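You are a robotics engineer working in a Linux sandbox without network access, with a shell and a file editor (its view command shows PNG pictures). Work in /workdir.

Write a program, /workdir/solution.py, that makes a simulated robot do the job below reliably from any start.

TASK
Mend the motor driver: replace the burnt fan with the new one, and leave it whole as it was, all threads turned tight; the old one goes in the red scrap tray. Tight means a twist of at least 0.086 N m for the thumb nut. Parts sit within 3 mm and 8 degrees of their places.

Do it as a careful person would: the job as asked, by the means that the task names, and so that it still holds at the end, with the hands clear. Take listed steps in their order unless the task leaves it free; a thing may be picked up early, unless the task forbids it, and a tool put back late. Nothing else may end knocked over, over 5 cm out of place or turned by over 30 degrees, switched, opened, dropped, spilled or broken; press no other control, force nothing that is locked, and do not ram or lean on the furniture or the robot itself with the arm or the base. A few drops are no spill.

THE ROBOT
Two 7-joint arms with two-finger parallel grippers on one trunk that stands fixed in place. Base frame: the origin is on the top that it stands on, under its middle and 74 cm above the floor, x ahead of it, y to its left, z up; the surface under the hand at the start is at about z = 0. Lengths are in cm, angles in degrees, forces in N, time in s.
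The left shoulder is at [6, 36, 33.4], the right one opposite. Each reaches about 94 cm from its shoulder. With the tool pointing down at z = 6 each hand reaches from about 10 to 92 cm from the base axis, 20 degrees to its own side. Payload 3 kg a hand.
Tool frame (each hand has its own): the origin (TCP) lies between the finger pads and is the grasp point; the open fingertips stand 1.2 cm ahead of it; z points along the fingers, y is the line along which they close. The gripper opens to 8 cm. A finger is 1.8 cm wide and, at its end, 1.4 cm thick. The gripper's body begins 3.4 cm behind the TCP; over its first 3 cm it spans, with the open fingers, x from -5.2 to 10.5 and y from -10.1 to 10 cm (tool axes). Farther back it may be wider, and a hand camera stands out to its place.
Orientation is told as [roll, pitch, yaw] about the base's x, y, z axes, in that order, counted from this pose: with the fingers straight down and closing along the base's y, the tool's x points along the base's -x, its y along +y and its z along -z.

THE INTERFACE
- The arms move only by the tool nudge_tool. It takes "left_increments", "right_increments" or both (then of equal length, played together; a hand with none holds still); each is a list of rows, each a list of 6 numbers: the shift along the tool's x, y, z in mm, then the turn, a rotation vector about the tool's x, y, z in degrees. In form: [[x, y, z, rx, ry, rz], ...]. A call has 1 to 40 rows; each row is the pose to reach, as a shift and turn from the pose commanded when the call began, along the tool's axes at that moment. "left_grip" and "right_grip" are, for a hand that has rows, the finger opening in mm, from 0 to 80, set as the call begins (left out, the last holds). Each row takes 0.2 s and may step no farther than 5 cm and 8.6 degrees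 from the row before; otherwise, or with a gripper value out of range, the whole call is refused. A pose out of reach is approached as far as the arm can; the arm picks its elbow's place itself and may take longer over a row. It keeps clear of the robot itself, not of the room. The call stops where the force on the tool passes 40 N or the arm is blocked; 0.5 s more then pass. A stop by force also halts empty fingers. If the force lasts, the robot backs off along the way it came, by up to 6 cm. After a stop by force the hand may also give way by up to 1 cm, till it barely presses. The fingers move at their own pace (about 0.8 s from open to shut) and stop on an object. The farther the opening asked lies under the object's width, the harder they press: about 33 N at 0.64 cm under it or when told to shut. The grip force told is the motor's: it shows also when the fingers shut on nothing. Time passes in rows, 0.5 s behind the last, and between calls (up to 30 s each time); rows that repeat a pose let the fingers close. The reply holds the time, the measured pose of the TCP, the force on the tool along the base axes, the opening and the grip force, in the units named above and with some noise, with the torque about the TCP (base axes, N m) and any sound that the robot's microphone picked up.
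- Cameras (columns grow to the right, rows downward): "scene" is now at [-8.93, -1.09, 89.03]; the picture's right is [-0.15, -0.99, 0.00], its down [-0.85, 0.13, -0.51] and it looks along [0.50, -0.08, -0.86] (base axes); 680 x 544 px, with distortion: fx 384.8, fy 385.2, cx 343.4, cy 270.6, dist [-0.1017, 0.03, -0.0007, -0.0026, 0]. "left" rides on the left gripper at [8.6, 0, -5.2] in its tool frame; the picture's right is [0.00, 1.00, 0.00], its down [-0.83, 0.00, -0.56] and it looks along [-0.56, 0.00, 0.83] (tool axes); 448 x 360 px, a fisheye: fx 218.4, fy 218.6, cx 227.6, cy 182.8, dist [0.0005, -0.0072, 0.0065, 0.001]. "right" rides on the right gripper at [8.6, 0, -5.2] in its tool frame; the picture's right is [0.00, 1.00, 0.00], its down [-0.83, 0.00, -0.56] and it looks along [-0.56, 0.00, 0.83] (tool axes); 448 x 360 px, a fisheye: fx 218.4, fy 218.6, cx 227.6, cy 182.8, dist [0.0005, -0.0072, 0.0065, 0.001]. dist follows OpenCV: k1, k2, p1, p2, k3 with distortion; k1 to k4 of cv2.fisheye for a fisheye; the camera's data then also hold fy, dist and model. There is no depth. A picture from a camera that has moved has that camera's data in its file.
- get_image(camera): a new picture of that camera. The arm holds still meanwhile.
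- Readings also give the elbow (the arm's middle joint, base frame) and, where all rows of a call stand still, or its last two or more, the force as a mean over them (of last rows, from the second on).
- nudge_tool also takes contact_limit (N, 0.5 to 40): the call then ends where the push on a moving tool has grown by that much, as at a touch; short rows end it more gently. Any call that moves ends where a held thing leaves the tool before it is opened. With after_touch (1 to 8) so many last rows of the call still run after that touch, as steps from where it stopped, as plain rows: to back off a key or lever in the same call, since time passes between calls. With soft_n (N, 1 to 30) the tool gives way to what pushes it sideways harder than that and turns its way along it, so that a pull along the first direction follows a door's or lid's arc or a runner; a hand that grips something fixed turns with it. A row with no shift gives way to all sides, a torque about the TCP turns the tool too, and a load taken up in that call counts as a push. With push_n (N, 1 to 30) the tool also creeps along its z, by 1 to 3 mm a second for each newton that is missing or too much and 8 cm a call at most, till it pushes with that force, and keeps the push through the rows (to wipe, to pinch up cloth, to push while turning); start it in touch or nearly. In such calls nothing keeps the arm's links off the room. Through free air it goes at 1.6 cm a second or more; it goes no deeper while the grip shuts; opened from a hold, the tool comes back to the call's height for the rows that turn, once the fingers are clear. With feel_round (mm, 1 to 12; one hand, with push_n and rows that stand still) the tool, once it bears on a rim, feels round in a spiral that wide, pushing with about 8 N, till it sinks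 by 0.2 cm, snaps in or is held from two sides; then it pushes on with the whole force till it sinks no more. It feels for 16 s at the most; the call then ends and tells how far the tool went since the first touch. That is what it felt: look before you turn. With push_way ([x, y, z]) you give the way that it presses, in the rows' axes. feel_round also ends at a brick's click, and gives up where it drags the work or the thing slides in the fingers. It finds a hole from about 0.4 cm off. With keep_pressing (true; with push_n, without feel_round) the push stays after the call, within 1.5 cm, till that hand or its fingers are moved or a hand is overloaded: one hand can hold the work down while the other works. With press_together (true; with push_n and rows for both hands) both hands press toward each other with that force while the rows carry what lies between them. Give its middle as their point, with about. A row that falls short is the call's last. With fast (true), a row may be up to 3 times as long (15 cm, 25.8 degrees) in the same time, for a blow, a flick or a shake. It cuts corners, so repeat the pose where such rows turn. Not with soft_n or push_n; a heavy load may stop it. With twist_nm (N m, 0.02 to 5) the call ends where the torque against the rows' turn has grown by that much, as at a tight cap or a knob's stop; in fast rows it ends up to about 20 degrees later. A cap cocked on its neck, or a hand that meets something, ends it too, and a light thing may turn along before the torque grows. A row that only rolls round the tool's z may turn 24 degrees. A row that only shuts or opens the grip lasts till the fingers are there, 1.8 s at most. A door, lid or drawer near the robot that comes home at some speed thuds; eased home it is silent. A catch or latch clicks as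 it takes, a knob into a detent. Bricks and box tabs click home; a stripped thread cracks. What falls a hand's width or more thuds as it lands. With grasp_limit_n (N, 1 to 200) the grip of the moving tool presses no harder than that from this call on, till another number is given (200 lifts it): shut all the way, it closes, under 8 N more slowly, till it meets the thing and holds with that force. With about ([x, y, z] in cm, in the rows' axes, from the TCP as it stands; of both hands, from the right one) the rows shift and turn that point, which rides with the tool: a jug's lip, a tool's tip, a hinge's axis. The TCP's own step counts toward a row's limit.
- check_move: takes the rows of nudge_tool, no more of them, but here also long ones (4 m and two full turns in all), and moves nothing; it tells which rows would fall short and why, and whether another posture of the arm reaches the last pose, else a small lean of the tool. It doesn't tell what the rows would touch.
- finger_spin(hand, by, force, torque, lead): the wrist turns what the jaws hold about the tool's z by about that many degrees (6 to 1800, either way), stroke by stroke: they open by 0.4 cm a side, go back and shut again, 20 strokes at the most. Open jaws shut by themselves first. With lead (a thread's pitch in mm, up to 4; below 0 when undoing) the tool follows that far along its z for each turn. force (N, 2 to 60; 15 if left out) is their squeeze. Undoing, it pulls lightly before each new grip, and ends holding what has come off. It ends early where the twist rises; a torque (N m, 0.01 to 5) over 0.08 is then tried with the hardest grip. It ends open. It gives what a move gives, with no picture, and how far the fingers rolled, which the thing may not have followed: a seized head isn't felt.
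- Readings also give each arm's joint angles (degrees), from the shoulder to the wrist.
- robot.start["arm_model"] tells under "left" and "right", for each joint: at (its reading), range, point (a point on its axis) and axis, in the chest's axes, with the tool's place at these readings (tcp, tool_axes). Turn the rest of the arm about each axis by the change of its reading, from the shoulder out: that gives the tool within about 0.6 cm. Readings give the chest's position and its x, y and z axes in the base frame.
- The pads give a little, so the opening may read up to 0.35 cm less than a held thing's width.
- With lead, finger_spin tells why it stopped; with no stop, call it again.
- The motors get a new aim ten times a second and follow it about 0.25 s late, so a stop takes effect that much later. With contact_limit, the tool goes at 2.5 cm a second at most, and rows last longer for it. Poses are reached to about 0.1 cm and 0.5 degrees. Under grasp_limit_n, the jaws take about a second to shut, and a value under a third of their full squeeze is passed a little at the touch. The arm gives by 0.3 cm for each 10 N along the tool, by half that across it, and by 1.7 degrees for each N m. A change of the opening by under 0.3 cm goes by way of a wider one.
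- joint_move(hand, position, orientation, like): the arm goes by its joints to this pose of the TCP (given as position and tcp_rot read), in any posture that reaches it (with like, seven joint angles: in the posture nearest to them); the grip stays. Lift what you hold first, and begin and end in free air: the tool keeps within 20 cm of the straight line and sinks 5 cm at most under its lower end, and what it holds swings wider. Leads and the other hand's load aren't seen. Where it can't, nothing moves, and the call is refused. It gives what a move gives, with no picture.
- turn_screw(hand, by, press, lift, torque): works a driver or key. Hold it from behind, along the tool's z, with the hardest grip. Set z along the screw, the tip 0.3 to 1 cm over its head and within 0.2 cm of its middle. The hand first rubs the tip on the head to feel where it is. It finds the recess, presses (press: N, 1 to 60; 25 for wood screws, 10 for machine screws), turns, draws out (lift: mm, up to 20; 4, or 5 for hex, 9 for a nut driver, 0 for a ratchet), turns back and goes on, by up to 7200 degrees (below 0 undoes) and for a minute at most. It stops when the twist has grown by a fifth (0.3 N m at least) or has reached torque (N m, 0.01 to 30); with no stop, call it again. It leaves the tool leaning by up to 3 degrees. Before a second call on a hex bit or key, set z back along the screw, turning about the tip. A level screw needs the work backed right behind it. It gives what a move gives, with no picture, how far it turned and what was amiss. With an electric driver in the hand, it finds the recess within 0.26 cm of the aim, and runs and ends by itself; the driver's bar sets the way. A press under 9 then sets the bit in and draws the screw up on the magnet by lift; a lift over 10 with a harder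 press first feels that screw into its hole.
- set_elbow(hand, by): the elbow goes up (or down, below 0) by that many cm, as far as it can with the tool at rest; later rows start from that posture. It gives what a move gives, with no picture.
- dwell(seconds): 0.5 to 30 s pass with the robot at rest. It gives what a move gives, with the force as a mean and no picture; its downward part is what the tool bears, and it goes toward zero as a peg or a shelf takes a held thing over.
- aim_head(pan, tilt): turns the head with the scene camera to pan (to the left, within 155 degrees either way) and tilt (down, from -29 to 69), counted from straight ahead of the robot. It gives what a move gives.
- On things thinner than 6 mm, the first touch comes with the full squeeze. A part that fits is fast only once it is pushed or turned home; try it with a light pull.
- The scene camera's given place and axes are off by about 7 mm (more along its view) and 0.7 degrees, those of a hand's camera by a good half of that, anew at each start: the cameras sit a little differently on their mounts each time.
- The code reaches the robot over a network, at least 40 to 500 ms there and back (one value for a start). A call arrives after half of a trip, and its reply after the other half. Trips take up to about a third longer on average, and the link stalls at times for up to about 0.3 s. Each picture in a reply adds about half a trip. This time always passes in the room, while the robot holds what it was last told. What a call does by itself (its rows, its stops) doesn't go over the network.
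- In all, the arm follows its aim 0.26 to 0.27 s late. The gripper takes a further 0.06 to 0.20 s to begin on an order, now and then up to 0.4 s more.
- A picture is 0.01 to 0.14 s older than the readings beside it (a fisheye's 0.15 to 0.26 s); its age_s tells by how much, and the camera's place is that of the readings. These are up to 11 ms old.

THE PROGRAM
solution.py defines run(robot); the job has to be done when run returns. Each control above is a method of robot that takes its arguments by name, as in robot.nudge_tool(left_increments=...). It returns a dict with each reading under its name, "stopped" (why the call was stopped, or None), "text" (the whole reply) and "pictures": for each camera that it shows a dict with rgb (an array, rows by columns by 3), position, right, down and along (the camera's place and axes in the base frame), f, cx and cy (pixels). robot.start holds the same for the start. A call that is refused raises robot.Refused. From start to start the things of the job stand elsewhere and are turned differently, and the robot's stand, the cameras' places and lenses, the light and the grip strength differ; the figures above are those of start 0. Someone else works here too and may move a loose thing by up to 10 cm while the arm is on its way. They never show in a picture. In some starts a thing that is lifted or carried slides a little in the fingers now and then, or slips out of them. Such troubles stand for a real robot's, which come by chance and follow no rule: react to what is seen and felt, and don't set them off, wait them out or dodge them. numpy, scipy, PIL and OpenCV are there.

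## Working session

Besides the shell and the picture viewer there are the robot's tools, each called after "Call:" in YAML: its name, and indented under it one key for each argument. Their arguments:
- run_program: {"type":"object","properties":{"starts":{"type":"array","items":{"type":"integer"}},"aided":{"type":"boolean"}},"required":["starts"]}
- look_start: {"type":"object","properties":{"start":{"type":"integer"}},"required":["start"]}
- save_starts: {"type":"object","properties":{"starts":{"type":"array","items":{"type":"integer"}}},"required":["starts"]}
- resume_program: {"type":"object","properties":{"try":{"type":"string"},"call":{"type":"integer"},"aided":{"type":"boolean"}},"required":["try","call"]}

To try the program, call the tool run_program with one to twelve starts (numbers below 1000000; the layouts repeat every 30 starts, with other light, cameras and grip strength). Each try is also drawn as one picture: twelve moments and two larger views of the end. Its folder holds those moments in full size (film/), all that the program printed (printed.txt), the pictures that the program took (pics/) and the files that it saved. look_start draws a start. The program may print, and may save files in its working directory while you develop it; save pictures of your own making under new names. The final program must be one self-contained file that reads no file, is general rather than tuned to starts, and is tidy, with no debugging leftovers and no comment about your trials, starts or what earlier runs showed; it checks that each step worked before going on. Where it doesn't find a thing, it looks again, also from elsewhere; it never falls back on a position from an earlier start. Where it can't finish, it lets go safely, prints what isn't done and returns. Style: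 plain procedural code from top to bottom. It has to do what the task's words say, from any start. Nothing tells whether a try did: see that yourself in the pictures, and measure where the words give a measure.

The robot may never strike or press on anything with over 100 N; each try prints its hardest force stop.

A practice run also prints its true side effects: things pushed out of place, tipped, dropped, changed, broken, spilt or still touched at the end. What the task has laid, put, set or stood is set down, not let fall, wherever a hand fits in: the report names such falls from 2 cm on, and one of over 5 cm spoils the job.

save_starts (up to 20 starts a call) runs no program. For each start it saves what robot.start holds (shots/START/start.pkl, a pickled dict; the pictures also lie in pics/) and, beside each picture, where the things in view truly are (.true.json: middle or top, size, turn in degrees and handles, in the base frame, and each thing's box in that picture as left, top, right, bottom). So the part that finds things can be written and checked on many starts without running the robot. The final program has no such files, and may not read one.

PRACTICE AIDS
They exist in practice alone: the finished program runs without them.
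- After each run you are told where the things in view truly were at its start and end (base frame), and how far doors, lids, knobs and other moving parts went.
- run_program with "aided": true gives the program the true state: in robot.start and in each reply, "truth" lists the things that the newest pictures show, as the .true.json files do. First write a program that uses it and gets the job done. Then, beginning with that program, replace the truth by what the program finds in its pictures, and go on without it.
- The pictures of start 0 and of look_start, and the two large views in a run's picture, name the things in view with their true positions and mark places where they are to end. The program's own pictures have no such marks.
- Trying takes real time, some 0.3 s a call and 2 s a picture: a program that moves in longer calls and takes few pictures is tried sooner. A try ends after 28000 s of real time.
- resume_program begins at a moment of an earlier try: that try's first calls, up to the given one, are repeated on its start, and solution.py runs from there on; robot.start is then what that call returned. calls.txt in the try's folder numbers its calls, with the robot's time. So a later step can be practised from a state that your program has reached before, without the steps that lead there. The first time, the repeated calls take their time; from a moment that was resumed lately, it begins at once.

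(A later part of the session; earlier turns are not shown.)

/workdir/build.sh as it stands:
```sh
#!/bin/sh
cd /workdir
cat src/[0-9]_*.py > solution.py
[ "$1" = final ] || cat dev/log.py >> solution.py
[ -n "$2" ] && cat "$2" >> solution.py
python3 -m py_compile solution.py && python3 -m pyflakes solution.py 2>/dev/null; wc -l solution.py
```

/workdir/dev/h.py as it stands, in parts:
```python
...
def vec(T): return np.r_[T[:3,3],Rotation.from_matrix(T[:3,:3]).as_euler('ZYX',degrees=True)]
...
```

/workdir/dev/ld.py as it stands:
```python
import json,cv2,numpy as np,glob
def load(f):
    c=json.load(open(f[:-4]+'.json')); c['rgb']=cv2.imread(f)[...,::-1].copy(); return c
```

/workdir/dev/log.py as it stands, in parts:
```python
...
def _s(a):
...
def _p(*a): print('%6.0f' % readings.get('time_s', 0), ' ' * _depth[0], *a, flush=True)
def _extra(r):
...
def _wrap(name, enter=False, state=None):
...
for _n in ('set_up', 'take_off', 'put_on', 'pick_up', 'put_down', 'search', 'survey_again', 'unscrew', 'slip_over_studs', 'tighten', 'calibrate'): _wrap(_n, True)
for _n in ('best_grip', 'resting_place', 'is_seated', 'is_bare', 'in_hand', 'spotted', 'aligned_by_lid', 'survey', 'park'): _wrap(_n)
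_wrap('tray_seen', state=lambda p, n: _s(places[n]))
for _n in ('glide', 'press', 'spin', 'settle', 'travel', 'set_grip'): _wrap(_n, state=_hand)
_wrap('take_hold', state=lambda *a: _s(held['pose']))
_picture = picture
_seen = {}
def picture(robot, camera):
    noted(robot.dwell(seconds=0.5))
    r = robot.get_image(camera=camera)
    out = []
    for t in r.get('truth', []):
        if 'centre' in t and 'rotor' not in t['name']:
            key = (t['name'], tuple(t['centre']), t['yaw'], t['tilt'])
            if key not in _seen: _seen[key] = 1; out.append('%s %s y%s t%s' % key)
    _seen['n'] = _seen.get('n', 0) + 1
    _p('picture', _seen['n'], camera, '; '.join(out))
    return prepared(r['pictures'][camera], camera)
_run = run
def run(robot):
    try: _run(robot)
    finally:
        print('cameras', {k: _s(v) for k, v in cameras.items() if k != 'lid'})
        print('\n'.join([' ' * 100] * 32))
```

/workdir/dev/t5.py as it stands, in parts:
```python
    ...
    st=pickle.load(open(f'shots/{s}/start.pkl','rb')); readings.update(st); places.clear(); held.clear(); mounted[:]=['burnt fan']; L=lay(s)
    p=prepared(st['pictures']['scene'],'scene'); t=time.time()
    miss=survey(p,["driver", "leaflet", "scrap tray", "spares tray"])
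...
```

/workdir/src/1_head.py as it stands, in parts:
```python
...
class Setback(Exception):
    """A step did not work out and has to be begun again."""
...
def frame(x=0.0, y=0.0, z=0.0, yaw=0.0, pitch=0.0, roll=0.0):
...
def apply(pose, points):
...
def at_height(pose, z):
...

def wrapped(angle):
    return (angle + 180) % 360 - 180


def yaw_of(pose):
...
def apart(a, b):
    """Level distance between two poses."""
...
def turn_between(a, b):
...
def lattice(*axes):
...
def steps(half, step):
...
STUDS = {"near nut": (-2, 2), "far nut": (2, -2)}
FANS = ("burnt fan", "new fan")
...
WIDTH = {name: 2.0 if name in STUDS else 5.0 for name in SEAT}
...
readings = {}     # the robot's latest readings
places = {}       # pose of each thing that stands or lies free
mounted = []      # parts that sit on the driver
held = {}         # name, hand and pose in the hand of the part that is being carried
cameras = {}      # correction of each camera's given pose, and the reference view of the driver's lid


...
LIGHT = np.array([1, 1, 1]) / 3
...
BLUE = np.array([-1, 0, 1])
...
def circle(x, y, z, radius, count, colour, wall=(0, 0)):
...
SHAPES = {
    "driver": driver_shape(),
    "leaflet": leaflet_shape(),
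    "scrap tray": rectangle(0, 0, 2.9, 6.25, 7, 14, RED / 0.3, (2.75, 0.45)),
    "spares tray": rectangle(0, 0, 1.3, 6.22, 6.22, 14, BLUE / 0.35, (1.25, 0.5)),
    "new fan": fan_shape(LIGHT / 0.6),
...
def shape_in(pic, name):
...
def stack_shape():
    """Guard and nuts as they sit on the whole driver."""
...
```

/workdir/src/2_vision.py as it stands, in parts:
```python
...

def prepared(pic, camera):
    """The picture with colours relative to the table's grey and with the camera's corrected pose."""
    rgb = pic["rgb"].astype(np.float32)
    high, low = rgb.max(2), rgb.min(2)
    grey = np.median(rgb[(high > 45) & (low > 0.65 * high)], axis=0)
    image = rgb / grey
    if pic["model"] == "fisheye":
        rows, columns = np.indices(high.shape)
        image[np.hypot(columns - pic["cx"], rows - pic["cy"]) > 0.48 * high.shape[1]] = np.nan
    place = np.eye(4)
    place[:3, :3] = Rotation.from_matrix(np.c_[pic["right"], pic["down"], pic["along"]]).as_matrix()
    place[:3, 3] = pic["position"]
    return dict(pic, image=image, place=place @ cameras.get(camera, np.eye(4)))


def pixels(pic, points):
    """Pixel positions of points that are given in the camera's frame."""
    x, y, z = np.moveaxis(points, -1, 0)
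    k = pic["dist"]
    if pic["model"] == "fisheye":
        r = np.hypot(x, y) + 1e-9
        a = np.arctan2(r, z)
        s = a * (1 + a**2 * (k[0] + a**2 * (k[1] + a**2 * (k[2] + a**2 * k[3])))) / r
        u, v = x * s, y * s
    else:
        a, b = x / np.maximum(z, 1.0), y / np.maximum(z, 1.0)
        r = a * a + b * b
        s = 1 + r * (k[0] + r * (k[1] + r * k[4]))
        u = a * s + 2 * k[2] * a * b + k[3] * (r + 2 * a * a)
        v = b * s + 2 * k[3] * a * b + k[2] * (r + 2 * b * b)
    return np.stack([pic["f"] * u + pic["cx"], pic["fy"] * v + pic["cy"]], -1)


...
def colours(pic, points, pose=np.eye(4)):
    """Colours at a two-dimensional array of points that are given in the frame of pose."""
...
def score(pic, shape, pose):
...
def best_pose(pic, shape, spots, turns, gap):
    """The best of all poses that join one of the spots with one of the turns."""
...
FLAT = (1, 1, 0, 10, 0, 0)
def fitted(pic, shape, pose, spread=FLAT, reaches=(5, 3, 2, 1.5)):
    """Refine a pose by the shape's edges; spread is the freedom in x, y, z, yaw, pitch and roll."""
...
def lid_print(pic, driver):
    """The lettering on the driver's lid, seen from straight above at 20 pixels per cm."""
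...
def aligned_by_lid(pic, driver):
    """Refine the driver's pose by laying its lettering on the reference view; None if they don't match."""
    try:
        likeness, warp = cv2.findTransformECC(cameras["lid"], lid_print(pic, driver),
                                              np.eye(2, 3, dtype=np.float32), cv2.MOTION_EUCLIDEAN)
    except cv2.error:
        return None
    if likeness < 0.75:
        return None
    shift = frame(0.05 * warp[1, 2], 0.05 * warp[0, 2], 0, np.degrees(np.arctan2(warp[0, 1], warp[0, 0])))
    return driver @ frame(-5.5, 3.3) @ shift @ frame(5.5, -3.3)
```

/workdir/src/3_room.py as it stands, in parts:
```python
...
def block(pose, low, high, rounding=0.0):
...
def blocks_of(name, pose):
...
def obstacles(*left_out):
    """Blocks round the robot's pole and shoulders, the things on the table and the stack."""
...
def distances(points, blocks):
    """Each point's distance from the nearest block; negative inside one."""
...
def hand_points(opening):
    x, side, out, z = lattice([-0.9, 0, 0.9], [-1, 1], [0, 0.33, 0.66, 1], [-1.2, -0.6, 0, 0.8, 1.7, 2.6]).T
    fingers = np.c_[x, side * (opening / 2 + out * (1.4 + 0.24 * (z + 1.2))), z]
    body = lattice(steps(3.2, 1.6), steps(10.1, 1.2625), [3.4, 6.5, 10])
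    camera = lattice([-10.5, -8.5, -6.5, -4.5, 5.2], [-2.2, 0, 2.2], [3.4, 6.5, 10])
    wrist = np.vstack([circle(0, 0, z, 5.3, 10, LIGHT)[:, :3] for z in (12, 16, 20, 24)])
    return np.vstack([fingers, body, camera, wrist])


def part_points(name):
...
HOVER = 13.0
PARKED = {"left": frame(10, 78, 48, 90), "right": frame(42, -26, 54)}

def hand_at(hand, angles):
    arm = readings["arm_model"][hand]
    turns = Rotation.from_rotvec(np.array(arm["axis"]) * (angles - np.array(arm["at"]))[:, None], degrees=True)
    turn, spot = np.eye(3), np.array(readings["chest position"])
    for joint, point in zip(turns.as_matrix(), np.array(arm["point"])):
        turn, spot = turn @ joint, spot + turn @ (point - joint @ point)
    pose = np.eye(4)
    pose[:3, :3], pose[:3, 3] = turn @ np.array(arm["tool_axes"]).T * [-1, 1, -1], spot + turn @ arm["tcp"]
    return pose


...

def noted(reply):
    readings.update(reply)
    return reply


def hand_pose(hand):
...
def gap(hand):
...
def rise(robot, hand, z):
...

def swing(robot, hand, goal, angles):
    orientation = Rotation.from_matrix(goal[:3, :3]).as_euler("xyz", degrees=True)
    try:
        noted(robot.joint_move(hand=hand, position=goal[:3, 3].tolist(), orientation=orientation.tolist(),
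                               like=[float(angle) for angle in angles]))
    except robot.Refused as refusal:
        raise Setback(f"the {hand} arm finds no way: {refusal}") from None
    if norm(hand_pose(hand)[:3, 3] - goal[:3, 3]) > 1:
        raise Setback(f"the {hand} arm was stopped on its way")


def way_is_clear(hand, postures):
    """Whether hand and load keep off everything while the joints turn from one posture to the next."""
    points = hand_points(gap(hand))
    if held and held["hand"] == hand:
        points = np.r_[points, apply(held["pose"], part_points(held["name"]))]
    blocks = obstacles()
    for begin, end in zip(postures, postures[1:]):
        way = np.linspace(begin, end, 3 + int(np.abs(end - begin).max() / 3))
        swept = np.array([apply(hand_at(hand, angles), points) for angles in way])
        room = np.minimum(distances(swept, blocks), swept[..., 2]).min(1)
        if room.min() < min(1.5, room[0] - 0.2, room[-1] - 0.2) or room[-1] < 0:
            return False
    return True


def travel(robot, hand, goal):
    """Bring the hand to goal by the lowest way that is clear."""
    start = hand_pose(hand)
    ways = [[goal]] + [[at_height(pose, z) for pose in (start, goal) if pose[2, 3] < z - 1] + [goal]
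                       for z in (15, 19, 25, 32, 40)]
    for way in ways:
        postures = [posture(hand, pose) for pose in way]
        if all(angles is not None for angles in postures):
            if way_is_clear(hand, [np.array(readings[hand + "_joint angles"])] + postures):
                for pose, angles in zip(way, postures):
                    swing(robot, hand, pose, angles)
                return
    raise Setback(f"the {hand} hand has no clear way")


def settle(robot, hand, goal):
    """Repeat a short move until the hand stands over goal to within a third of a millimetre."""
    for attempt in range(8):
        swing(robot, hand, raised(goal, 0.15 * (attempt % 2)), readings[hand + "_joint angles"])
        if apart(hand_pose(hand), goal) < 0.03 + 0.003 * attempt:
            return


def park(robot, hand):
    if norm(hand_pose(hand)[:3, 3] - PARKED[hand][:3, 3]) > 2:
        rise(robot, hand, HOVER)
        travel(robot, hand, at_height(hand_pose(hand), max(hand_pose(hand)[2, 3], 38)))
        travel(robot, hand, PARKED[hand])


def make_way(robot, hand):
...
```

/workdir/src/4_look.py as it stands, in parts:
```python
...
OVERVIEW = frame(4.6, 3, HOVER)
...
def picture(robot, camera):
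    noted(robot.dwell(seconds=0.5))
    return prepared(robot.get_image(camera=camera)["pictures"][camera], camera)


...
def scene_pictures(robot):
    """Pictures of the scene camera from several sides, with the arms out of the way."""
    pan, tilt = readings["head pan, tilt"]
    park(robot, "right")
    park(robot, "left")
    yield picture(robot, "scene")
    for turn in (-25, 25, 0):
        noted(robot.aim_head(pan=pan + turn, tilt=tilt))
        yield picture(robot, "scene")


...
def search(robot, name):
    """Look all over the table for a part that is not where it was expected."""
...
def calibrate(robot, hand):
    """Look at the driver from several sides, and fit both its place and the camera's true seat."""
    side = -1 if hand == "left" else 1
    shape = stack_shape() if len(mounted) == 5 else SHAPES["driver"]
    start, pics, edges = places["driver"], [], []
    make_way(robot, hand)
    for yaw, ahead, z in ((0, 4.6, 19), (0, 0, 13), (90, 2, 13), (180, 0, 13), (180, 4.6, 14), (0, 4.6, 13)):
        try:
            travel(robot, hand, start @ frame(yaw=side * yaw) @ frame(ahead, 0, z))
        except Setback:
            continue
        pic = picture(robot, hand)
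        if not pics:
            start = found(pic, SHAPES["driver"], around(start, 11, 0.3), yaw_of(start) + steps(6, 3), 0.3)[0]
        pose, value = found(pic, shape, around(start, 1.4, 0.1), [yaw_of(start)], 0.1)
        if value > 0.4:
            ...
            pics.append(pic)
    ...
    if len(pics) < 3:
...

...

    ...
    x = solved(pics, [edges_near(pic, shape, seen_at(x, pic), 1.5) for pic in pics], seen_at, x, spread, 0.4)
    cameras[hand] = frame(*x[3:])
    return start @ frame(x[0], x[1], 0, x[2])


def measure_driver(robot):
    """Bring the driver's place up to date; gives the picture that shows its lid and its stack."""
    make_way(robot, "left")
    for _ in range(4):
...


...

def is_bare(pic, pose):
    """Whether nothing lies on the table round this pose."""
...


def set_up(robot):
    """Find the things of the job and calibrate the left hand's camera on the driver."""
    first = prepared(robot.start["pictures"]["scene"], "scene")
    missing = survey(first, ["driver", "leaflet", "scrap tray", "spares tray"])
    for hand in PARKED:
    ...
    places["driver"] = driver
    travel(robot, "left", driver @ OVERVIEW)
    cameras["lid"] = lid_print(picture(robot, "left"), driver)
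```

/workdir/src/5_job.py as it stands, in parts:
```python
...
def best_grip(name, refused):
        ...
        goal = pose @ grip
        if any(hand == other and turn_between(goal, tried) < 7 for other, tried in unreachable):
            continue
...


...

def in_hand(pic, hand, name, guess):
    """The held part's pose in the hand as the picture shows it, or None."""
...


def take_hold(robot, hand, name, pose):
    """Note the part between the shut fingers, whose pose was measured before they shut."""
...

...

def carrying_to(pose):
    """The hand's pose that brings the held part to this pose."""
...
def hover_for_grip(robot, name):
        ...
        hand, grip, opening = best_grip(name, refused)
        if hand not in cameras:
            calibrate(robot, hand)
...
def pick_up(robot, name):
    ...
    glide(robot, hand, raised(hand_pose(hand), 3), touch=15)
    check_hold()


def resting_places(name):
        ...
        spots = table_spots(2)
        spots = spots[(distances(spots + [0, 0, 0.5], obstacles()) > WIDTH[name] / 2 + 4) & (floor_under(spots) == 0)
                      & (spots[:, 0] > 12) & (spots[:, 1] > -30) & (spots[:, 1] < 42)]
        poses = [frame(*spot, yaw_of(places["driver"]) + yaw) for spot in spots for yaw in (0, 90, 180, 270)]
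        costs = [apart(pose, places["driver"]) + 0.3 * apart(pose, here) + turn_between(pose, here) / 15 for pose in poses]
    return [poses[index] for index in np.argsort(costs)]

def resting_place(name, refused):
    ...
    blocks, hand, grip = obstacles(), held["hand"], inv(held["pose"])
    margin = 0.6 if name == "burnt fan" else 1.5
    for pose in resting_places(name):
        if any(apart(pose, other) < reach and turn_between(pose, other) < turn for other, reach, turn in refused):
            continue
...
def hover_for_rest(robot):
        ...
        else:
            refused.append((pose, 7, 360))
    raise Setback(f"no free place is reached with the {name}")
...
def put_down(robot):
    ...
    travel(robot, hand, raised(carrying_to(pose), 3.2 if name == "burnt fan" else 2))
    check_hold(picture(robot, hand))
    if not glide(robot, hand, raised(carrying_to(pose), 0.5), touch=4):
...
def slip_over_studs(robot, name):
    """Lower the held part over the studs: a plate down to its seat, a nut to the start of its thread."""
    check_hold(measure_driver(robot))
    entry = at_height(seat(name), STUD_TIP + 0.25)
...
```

View /workdir/runs/016_start7/film.png

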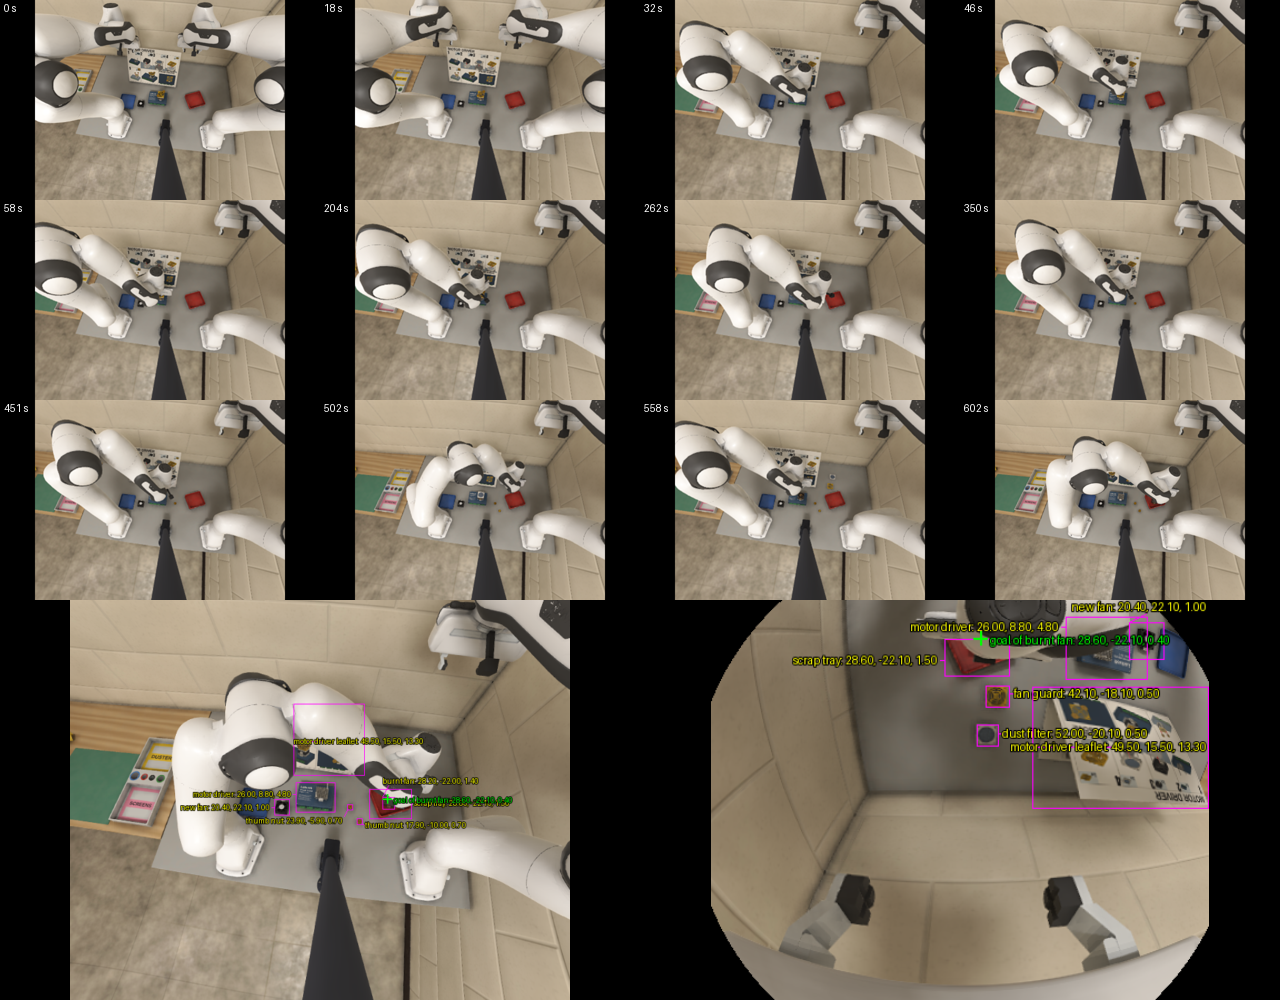

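```bash
cd /workdir && cat > dev/t6.py <<'E'
exec(open('dev/h.py').read())
import re
for run,D,c in (('016_start7',frame(27.16,6.37,0,-0.15),[-0.05,-0.52,-0.28,0.08,0.22,-0.03]),('016_start5',frame(32.11,6.28,0,0),[-0.37,0.09,0.28,0.11,0.23,0.34])):
    cameras['left']=frame(*c)
    fs=sorted(glob.glob(f'runs/{run}/pics/*left.png'))[1:]
    L=open(f'runs/{run}/printed.txt').read().split('\n')
    hands=[]
    for i,l in enumerate(L):
        if ' picture ' in l:
            m=[re.search(r' at \[(.*?)\]',x) for x in L[:i]]; hands.append(frame(*eval([x for x in m if x][-1].group(1))))
    for f,H in list(zip(fs,hands))[:8]:
        raw=prepared(load(f),'none'); p=prepared(load(f),'left')
        T=fitted(p,stack_shape(),D,FLAT,(3,2,1.5)); T2=fitted(p,stack_shape(),D,(1,1,1,3,0,0),(3,2,1.5)); T3=fitted(p,SHAPES['driver'],D,FLAT,(3,2,1.5))
        print(f[-12:],'cam in hand',vec(inv(H)@raw['place']).round(2),'stack',vec(T)[[0,1,3]].round(2),'z',vec(T2)[:3].round(2),'box',vec(T3)[[0,1,3]].round(2),round(score(p,stack_shape(),T),2))
E
python3 dev/t6.py
```

```text
010_left.png cam in hand [ -8.6    0.06   5.23  89.98   0.04 145.83] stack [27.15  6.37 -0.04] z [27.15  6.37  0.01] box [27.15  6.35 -0.12] 1.0
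013_left.png cam in hand [ -8.58   0.06   5.2   89.99  -0.07 145.83] stack [27.15  6.37 -0.11] z [27.13  6.37  0.02] box [27.38  6.37 -0.09] 0.83
017_left.png cam in hand [ -8.67   0.01   5.19  90.12   0.02 145.85] stack [27.15  6.36 -0.25] z [27.15  6.36  0.  ] box [27.13  6.29 -0.03] 1.0
021_left.png cam in hand [ -8.71  -0.06   5.21  90.09   0.1  145.75] stack [27.18  6.36 -0.09] z [27.2   6.36  0.03] box [27.07  6.38 -0.33] 0.95
024_left.png cam in hand [ -8.74  -0.07   5.19  89.99   0.1  145.65] stack [27.15  6.37 -0.1 ] z [27.16  6.37  0.01] box [27.1   6.38 -0.45] 1.0
028_left.png cam in hand [ -8.57   0.08   5.19  89.87  -0.05 145.74] stack [27.16  6.37 -0.1 ] z [27.16  6.37  0.  ] box [27.18  6.36 -0.03] 0.96
031_left.png cam in hand [ -8.56  -0.     5.23  89.97  -0.25 145.83] stack [27.15  6.37 -0.2 ] z [27.15  6.37 -0.  ] box [27.16  6.36 -0.03] 0.99
035_left.png cam in hand [ -8.58   0.04   5.21  89.97  -0.05 145.73] stack [27.15  6.37 -0.19] z [27.15  6.37 -0.01] box [27.16  6.36  0.02] 0.99
009_left.png cam in hand [ -8.59   0.01   5.19  89.53  -0.06 145.72] stack [32.15  6.25  0.19] z [32.16  6.25 -0.01] box [32.13  6.23  0.08] 1.0
013_left.png cam in hand [ -8.56  -0.05   5.23  89.97   0.05 145.88] stack [32.15  6.26 -0.05] z [32.16  6.26 -0.02] box [32.11  6.27  0.28] 0.85
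017_left.png cam in hand [ -8.59   0.05   5.19  90.1   -0.03 145.69] stack [32.14  6.25 -0.05] z [32.14  6.24 -0.02] box [32.15  6.18  0.21] 1.0
020_left.png cam in hand [ -8.71   0.03   5.19  90.14   0.01 145.72] stack [32.13  6.26 -0.11] z [32.13  6.26  0.01] box [32.01  6.19  0.69] 0.98
024_left.png cam in hand [ -8.7    0.04   5.14  89.89  -0.01 145.62] stack [32.19  6.25  0.03] z [32.19  6.25 -0.01] box [32.25  6.2   0.48] 1.0
028_left.png cam in hand [ -8.61  -0.06   5.23  89.97  -0.02 145.86] stack [32.14  6.25  0.05] z [32.15  6.26 -0.01] box [32.13  6.25  0.2 ] 0.96
031_left.png cam in hand [ -8.6   -0.04   5.18  90.05   0.04 145.85] stack [32.15  6.25 -0.01] z [32.16  6.24 -0.04] box [32.14  6.21  0.15] 1.0
035_left.png cam in hand [ -8.59  -0.04   5.19  89.96   0.04 145.85] stack [32.15  6.25 -0.02] z [32.16  6.24 -0.04] box [32.14  6.2   0.18] 1.0
```

```bash
cd /workdir && python3 - <<'E'
exec(open('dev/h.py').read())
for s in range(0,40,3):
    st=pickle.load(open(f'shots/{s}/start.pkl','rb')); readings.update(st)
    print(s,[vec(inv(hand_pose(h))@prepared(st['pictures'][h],h)['place']).round(2).tolist() for h in ('left','right')], st['pictures']['left']['position'], (hand_at('left',np.array(st['left_joint angles']))[:3,3]-hand_pose('left')[:3,3]).round(2))
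E
sed -n 8,16p runs/016_start7/calls.txt; cat runs/016_start7/pics/013_left.json
```

```text
0 [[-8.66, -0.05, 5.2, 90.01, 0.01, 145.75], [-8.67, -0.0, 5.15, 89.95, -0.02, 145.73]] [46.75  7.95 33.98] [ 0.04 -0.01  0.01]
3 [[-8.58, -0.05, 5.21, 90.02, 0.05, 145.84], [-8.6, -0.02, 5.18, 90.0, 0.05, 145.86]] [48.38 36.88 37.1 ] [-0.01  0.05 -0.02]
6 [[-8.63, 0.07, 5.18, 89.99, 0.02, 145.76], [-8.58, 0.03, 5.15, 89.98, 0.0, 145.77]] [42.6  19.05 40.62] [ 0.    0.06 -0.02]
9 [[-8.67, -0.06, 5.21, 89.98, -0.04, 145.79], [-8.66, -0.02, 5.15, 90.01, -0.06, 145.82]] [52.01 32.65 31.52] [-0.04 -0.03  0.  ]
12 [[-8.66, 0.03, 5.22, 90.02, 0.05, 145.74], [-8.62, 0.03, 5.19, 90.02, 0.07, 145.72]] [37.44 31.06 39.17] [-0.01 -0.02  0.  ]
15 [[-8.62, -0.06, 5.19, 89.93, -0.04, 145.81], [-8.64, -0.01, 5.15, 89.92, -0.06, 145.83]] [53.11 31.36 40.84] [-0.03  0.02 -0.06]
18 [[-8.57, 0.01, 5.2, 90.0, -0.03, 145.81], [-8.57, 0.0, 5.18, 90.01, -0.03, 145.8]] [43.42 20.73 31.64] [0.05 0.01 0.03]
21 [[-8.58, -0.07, 5.23, 90.11, -0.02, 145.69], [-8.6, -0.06, 5.17, 90.1, -0.03, 145.7]] [43.77 14.98 41.12] [-0.02 -0.03  0.01]
24 [[-8.63, -0.06, 5.21, 89.89, 0.04, 145.82], [-8.66, -0.04, 5.16, 89.89, 0.05, 145.83]] [35.84 31.93 41.43] [ 0.01 -0.01 -0.  ]
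27 [[-8.71, -0.02, 5.21, 89.95, -0.14, 145.86], [-8.68, 0.01, 5.2, 89.94, -0.13, 145.85]] [57.94  3.48 38.95] [-0.06 -0.03  0.02]
30 [[-8.62, -0.05, 5.2, 90.09, -0.01, 145.77], [-8.65, -0.05, 5.19, 90.09, 0.02, 145.76]] [44.6  17.34 34.02] [-0.05 -0.04  0.02]
33 [[-8.55, 0.02, 5.18, 89.98, -0.06, 145.75], [-8.6, -0.01, 5.15, 89.98, -0.04, 145.77]] [46.83 38.04 32.36] [-0.03 -0.03 -0.07]
36 [[-8.59, -0.01, 5.18, 89.99, -0.02, 145.8], [-8.64, -0.04, 5.18, 89.97, -0.01, 145.8]] [52.62 12.88 34.52] [0.04 0.04 0.02]
39 [[-8.66, 0.04, 5.2, 90.04, -0.03, 145.85], [-8.64, 0.06, 5.17, 90.05, -0.04, 145.85]] [46.07 37.23 31.96] [-0.    0.    0.03]
8 26.6 s joint_move
9 27.8 s dwell
10 28.1 s get_image
11 31.4 s joint_move
12 32.7 s dwell
13 32.9 s get_image
14 36.4 s joint_move
15 37.6 s dwell
16 37.9 s get_image
{"position": [19.17, 6.4, 18.2], "right": [0.0072, 1.0, 0.0029], "down": [0.8273, -0.0077, 0.5616], "along": [0.5616, -0.0016, -0.8274], "f": 218.4, "cx": 227.6, "cy": 182.8, "fy": 218.6, "dist": [0.0005, -0.0072, 0.0065, 0.001], "model": "fisheye", "age_s": 0.218}
```

```bash
cd /workdir && python3 - <<'E'
def sub(path, old, new, count=1):
    s=open(path).read(); assert old in s, (path, old[:60]); open(path,'w').write(s.replace(old,new,count))
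def between(path, a, b, new):
    s=open(path).read(); i=s.index(a); j=s.index(b,i); open(path,'w').write(s[:i]+new+s[j:])
import pickle
open('dev/ed.py','w').write('''def sub(path, old, new, count=1):
    s=open(path).read(); assert old in s, (path, old[:60]); open(path,'w').write(s.replace(old,new,count))
def between(path, a, b, new):
    s=open(path).read(); i=s.index(a); j=s.index(b,i) if b else len(s); open(path,'w').write(s[:i]+new+s[j:])
H,V,R,L,J=('/workdir/src/'+n for n in ('1_head.py','2_vision.py','3_room.py','4_look.py','5_job.py'))
''')
exec(open('dev/ed.py').read())
sub(H,'''cameras = {}      # correction of each camera's given pose, and the reference view of the driver's lid
''','''cameras = {}      # each hand camera's pose in its hand, and the correction of the scene camera's pose
calibrated = {}   # for each calibrated hand camera, its view of the lettering on the driver's lid
''')
between(V,'def prepared','def pixels','''def given_place(pic):
    place = np.eye(4)
    place[:3, :3] = Rotation.from_matrix(np.c_[pic["right"], pic["down"], pic["along"]]).as_matrix()
    place[:3, 3] = pic["position"]
    return place


def prepared(pic, place):
    """The picture with the camera's pose, and with its colours relative to the table's grey."""
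    rgb = pic["rgb"].astype(np.float32)
    high, low = rgb.max(2), rgb.min(2)
    image = rgb / np.median(rgb[(high > 45) & (low > 0.65 * high)], axis=0)
    if pic["model"] == "fisheye":
        rows, columns = np.indices(high.shape)
        image[np.hypot(columns - pic["cx"], rows - pic["cy"]) > 0.48 * high.shape[1]] = np.nan
    return dict(pic, image=image, place=place)


''')
sub(V,'cameras["lid"], lid_print','calibrated["left"], lid_print')
sub(R,'''    wrist = np.vstack([circle(0, 0, z, 5.3, 10, LIGHT)[:, :3] for z in (12, 16, 20, 24)])''','''    wrist = np.vstack([circle(0, 0, z, 5.3, 10, LIGHT)[:, :3] for z in (12, 16, 20, 24, 28)])''')
between(R,'def hand_at','def noted','''def other(hand):
    return "right" if hand == "left" else "left"


def arm_at(hand, angles):
    """The hand's pose at these joint angles, and points along the middle of the forearm."""
    arm = readings["arm_model"][hand]
    turns = Rotation.from_rotvec(np.array(arm["axis"]) * (angles - np.array(arm["at"]))[:, None], degrees=True)
    turn, spot, joints = np.eye(3), np.array(readings["chest position"]), []
    for joint, point in zip(turns.as_matrix(), np.array(arm["point"])):
        joints.append(spot + turn @ point)
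        turn, spot = turn @ joint, joints[-1] - turn @ joint @ point
    pose = np.eye(4)
    pose[:3, :3], pose[:3, 3] = turn @ np.array(arm["tool_axes"]).T * [-1, 1, -1], spot + turn @ arm["tcp"]
    return pose, joints[5] + np.outer([0, 0.15, 0.3, 0.5], joints[3] - joints[5])


def clears_leaflet(forearm):
    return "leaflet" not in places or distances(forearm, blocks_of("leaflet", places["leaflet"])).min() > 9


def posture(hand, pose, like=None):
    """Joint angles that reach the pose, with the elbow upright or as in like; None where there are none."""
    arm = readings["arm_model"][hand]
    margin = 5 if like is None else 0
    low, high = np.delete(arm["range"], 2, 0).T + [[margin], [-margin]]
    if like is None:
        x, y = pose[:2, 3] - arm["point"][0][:2]
        bearing, side = np.degrees(np.arctan2(y, x)), arm["axis"][0][2]
        like = [side * bearing, 10, 0, 120, 0, 50, wrapped(side * (bearing - yaw_of(pose)) + 45) - 45]

    def miss(angles):
        error = inv(pose) @ arm_at(hand, np.insert(angles, 2, like[2]))[0]
        return np.r_[error[:3, 3], Rotation.from_matrix(error[:3, :3]).as_rotvec(degrees=True)]

    best = least_squares(miss, np.clip(np.delete(like, 2), low + 0.1, high - 0.1), bounds=(low, high),
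                         max_nfev=25, xtol=1e-4, ftol=1e-3)
    angles = np.insert(best.x, 2, like[2])
    return angles if norm(best.fun) < 0.1 and clears_leaflet(arm_at(hand, angles)[1]) else None


''')
between(R,'def swing','def settle','''def swing(robot, hand, goal, angles):
    """Go to goal by the joints; tells whether the robot took the order."""
    orientation = Rotation.from_matrix(goal[:3, :3]).as_euler("xyz", degrees=True)
    try:
        noted(robot.joint_move(hand=hand, position=goal[:3, 3].tolist(), orientation=orientation.tolist(),
                               like=[float(angle) for angle in angles]))
    except robot.Refused:
        return False
    if norm(hand_pose(hand)[:3, 3] - goal[:3, 3]) > 1:
        raise Setback(f"the {hand} arm was stopped on its way")
    return True


def clear_postures(hand, way):
    """The postures along a way, if hand and load keep off everything while the joints turn between them."""
    points = hand_points(gap(hand))
    if held and held["hand"] == hand:
        points = np.r_[points, apply(held["pose"], part_points(held["name"]))]
    blocks = obstacles() + [block(hand_pose(other(hand)), (-10, -9, 0), (5, 9, 32), 3)]
    postures = [np.array(readings[hand + "_joint angles"])]
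    for pose in way:
        straight_up = len(postures) == 1 and len(way) > 1 and apart(pose, hand_pose(hand)) < 0.01
        begin, end = postures[-1], posture(hand, pose, postures[-1] if straight_up else None)
        if end is None:
            return None
        count = 3 + int(np.abs(end - begin).max() / 3)
        poses, forearms = zip(*(arm_at(hand, angles) for angles in np.linspace(begin, end, count)))
        swept = np.array([apply(passed, points) for passed in poses])
        room = np.minimum(distances(swept, blocks), swept[..., 2]).min(1)
        if room.min() < min(1.5, room[0] - 0.2, room[-1] - 0.2) or room[-1] < 0:
            return None
        if not clears_leaflet(np.array(forearms[1:])):
            return None
        postures.append(end)
    return postures[1:]


def ways_to(hand, goal):
    """Straight, then higher and higher, and then with a detour over the middle of the table."""
    def lifted(pose, z):
        return [at_height(pose, z)] if pose[2, 3] < z - 1 else []

    yield [goal]
    for z in (15, 19, 25, 32, 40):
        yield lifted(hand_pose(hand), z) + lifted(goal, z) + [goal]
    for z, x, y, begin in itertools.product((15, 25, 32), (26, 36), (0, -14, 14), (True, False)):
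        detour = frame(x, y, z, yaw_of(hand_pose(hand) if begin else goal))
        yield lifted(hand_pose(hand), z) + [detour] + lifted(goal, z) + [goal]


def travel(robot, hand, goal):
    """Bring the hand to goal by the first way that is clear."""
    if posture(hand, goal) is not None:
        refusals = 0
        for way in ways_to(hand, goal):
            postures = clear_postures(hand, way)
            if postures is None:
                continue
            if all(swing(robot, hand, pose, angles) for pose, angles in zip(way, postures)):
                return
            refusals += 1
            if refusals == 6:
                break
    raise Setback(f"the {hand} hand has no clear way")


''')
between(R,'def park',None,'''def park(robot, hand):
    if norm(hand_pose(hand)[:3, 3] - PARKED[hand][:3, 3]) > 2:
        rise(robot, hand, HOVER)
        travel(robot, hand, PARKED[hand])


''')
sub(L,'''    return prepared(robot.get_image(camera=camera)["pictures"][camera], camera)''','''    pic = robot.get_image(camera=camera)["pictures"][camera]
    return prepared(pic, (given_place(pic) if camera == "scene" else hand_pose(camera)) @ cameras[camera])''')
s=open(L).read().replace('make_way(robot, "left")','park(robot, "right")').replace('make_way(robot, hand)','park(robot, other(hand))'); open(L,'w').write(s)
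s=open(J).read().replace('make_way(robot, hand)','park(robot, other(hand))').replace('hand not in cameras','hand not in calibrated').replace('hand == other and','hand == user and').replace('for other, tried in','for user, tried in').replace('apart(pose, other) < reach and turn_between(pose, other) < turn for other,','apart(pose, tried) < reach and turn_between(pose, tried) < turn for tried,'); open(J,'w').write(s)
sub(L,'''    cameras[hand] = frame(*x[3:])
    return start @ frame(x[0], x[1], 0, x[2])
''','''    cameras[hand] = cameras[hand] @ frame(*x[3:])
    driver = start @ frame(x[0], x[1], 0, x[2])
    travel(robot, hand, driver @ OVERVIEW)
    calibrated[hand] = lid_print(picture(robot, hand), driver)
    return driver
''')
sub(L,''', (180, 4.6, 14), (0, 4.6, 13)):''',''', (180, 4.6, 14), (0, 4.6, 14)):''')
between(L,'def is_bare','def set_up','''def is_bare(pic, name, pose):
    """Whether nothing lies on the table where the part and the fingers beside it are to come down."""
    xs, ys = steps(WIDTH[name] / 2 + 0.5, 0.25), steps(WIDTH[name] / 2 + 2, 0.25)
    patch = colours(pic, lattice(xs, ys, [0]).reshape(len(xs), len(ys), 3), pose)
    jumps = np.abs(patch[2:, 2:] - patch[:-2, 2:]).max(2) + np.abs(patch[2:, 2:] - patch[2:, :-2]).max(2)
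    return (jumps > 0.3).mean() < 0.04 and abs(np.nanmedian(patch @ BLUE)) < 0.25


''')
sub(L,'''    first = prepared(robot.start["pictures"]["scene"], "scene")
''','''    pictures = robot.start["pictures"]
    cameras.update({hand: inv(hand_pose(hand)) @ given_place(pictures[hand]) for hand in PARKED}, scene=frame())
    first = prepared(pictures["scene"], given_place(pictures["scene"]))
''')
sub(L,'''    travel(robot, "left", driver @ OVERVIEW)
    cameras["lid"] = lid_print(picture(robot, "left"), driver)
''','')
between(J,'def in_hand','def carrying_to','''def take_hold(hand, name, pose):
    """Note the part, last seen at pose, as held; the fingers have centred it and turned it square."""
    inside = inv(hand_pose(hand)) @ pose
    skew = yaw_of(inside) if name in STUDS else wrapped(4 * yaw_of(inside)) / 4
    inside = inside @ frame(yaw=-skew)
    if name not in FANS or round(yaw_of(inside) / 90) % 2 == 0:
        inside[1, 3] = 0
    held.update(name=name, hand=hand, pose=inside, width=gap(hand))
    places.pop(name, None)


def check_hold():
    if gap(held["hand"]) < held["width"] - 0.5:
        name = held["name"]
        held.clear()
        raise Setback(f"the {name} has slipped out of the fingers")


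def follow_slide(pic):
    """Measure anew how the held part sits between the fingers."""
    check_hold()
    tool, shape = hand_pose(held["hand"]), shape_in(pic, held["name"])
    known = tool @ held["pose"]
    spots = apply(tool, lattice(steps(1.6, 0.1), [0], steps(0.8, 0.1)) + held["pose"][:3, 3])
    turns = [unshifted(tool @ frame(pitch=pitch) @ held["pose"]) for pitch in steps(32, 4)]
    poses = [fitted(pic, shape, start, (0.3, 0.2, 0.2, 1, 3, 3), (3, 2, 1.5))
             for start in (known, best_pose(pic, shape, spots, turns, 0.1))]
    pose = poses[int(score(pic, shape, poses[1]) > score(pic, shape, poses[0]) + 0.03)]
    if turn_between(pose, known) < 2.5:
        pose = fitted(pic, shape, frame(*pose[:3, 3]) @ unshifted(known), (0.2, 0.2, 0.2, 0, 0, 0), (2, 1.5))
    if score(pic, shape, pose) > 0.35:
        held["pose"] = inv(tool) @ pose


''')
sub(H,'def wrapped','''def unshifted(pose):
    return frame(*-pose[:3, 3]) @ pose


def wrapped''')
s=open(J).read()
s=s.replace('take_hold(robot, ','take_hold(').replace('''        check_hold()
        pic = picture(robot, hand)
        check_hold(pic)''','''        pic = picture(robot, hand)
        follow_slide(pic)''').replace('check_hold(picture(','follow_slide(picture(').replace('check_hold(measure_driver','follow_slide(measure_driver').replace('is_bare(pic, pose','is_bare(pic, name, pose').replace('WIDTH[name] / 2 + 4)','WIDTH[name] / 2 + 3)').replace('margin = 0.6 if name == "burnt fan" else 1.5','margin = 0.6 if name == "burnt fan" else 1.2').replace('refused.append((pose, 7, 360))','refused.append((pose, WIDTH[name] + 1, 360))')
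s=s.replace('''        costs = [apart(pose, places["driver"]) + 0.3 * apart(pose, here) + turn_between(pose, here) / 15 for pose in poses]''','''        costs = [apart(pose, places["driver"]) + 0.3 * apart(pose, here) + turn_between(pose, here) / 15
                 + max(0, 22 - pose[0, 3]) for pose in poses]''')
open(J,'w').write(s)
s=open('dev/log.py').read()
s=s.replace("'in_hand', ","").replace("_wrap('take_hold', state=lambda *a: _s(held['pose']))","""for _n in ('take_hold', 'follow_slide'): _wrap(_n, state=lambda *a: _s(held['pose']))
_swing = swing
def swing(robot, hand, goal, angles):
    ok = _swing(robot, hand, goal, angles)
    if not ok: _p('REFUSED', hand, _s(goal), np.round(angles))
    elif _extra(readings): _p('swing said', _extra(readings))
    return ok""").replace(", 'survey', 'park')",", 'survey')")
s=s.replace("""    return prepared(r['pictures'][camera], camera)""","""    pic = r['pictures'][camera]
    place = (given_place(pic) if camera == "scene" else hand_pose(camera)) @ cameras[camera]
    _log.append(dict(camera=camera, place=place, hand=None if camera == 'scene' else hand_pose(camera), places=dict(places), held=dict(held), mounted=list(mounted), truth=r.get('truth'), time=readings['time_s']))
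    return prepared(pic, place)""").replace("_seen = {}","_seen = {}; _log = []").replace("        print('cameras'","        import pickle; pickle.dump(_log, open('log.pkl', 'wb'))\n        print('cameras'")
open('dev/log.py','w').write(s)
s=open('dev/h.py').read()
s+='''
def raw(f):
    p=load(f); return prepared(p,given_place(p))
def shot(run,n):
    """picture n (as numbered in the log) of a run, with the program's state restored"""
    e=pickle.load(open(f'/workdir/runs/{run}/log.pkl','rb'))[n-1]
    f=[f for f in sorted(glob.glob(f'/workdir/runs/{run}/pics/*.png'),key=lambda f:int(f.split('/')[-1].split('_')[0])) if not f.split('/')[-1].startswith('000_')][n-1]
    readings.update(pickle.load(open('/workdir/shots/0/start.pkl','rb')))
    places.clear(); places.update(e['places']); held.clear(); held.update(e['held']); mounted[:]=e['mounted']
    if e['hand'] is not None: readings[e['camera']+'_position']=e['hand'][:3,3]; readings[e['camera']+'_tcp_rot']=vec(e['hand'])[3:][::-1]
    return dict(prepared(load(f),e['place']),file=f,truth=e['truth'])
'''
open('dev/h.py','w').write(s)
E
sed -i "s/p=prepared(st\['pictures'\]\['scene'\],'scene')/p=prepared(st['pictures']['scene'],given_place(st['pictures']['scene']))/" dev/t5.py; ./build.sh dev; python3 dev/t5.py 6 9; python3 -c "import pyflakes" 
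```

```text
1304 solution.py
6 [] plug (1, np.float64(0.6)) t14 right grip [0.  0.  1.7 0.  0.  0. ] open 6.2 room 3.6 rest [34. 12.  1.] t3
7 [] plug (0, np.float64(0.2)) t14 right grip [0.  0.  1.7 0.  0.  0. ] open 5.6 room 0.8 rest [ 26.  -8. 180.] t2
8 [] plug (0, np.float64(0.4)) t13 right grip [  0.2  -0.    1.7 180.  -15.    0. ] open 6.2 room 0.4 rest [ 44.  32. -89.] t3Traceback (most recent call last):
  File "<string>", line 1, in <module>
    import pyflakes
ModuleNotFoundError: No module named 'pyflakes'
```

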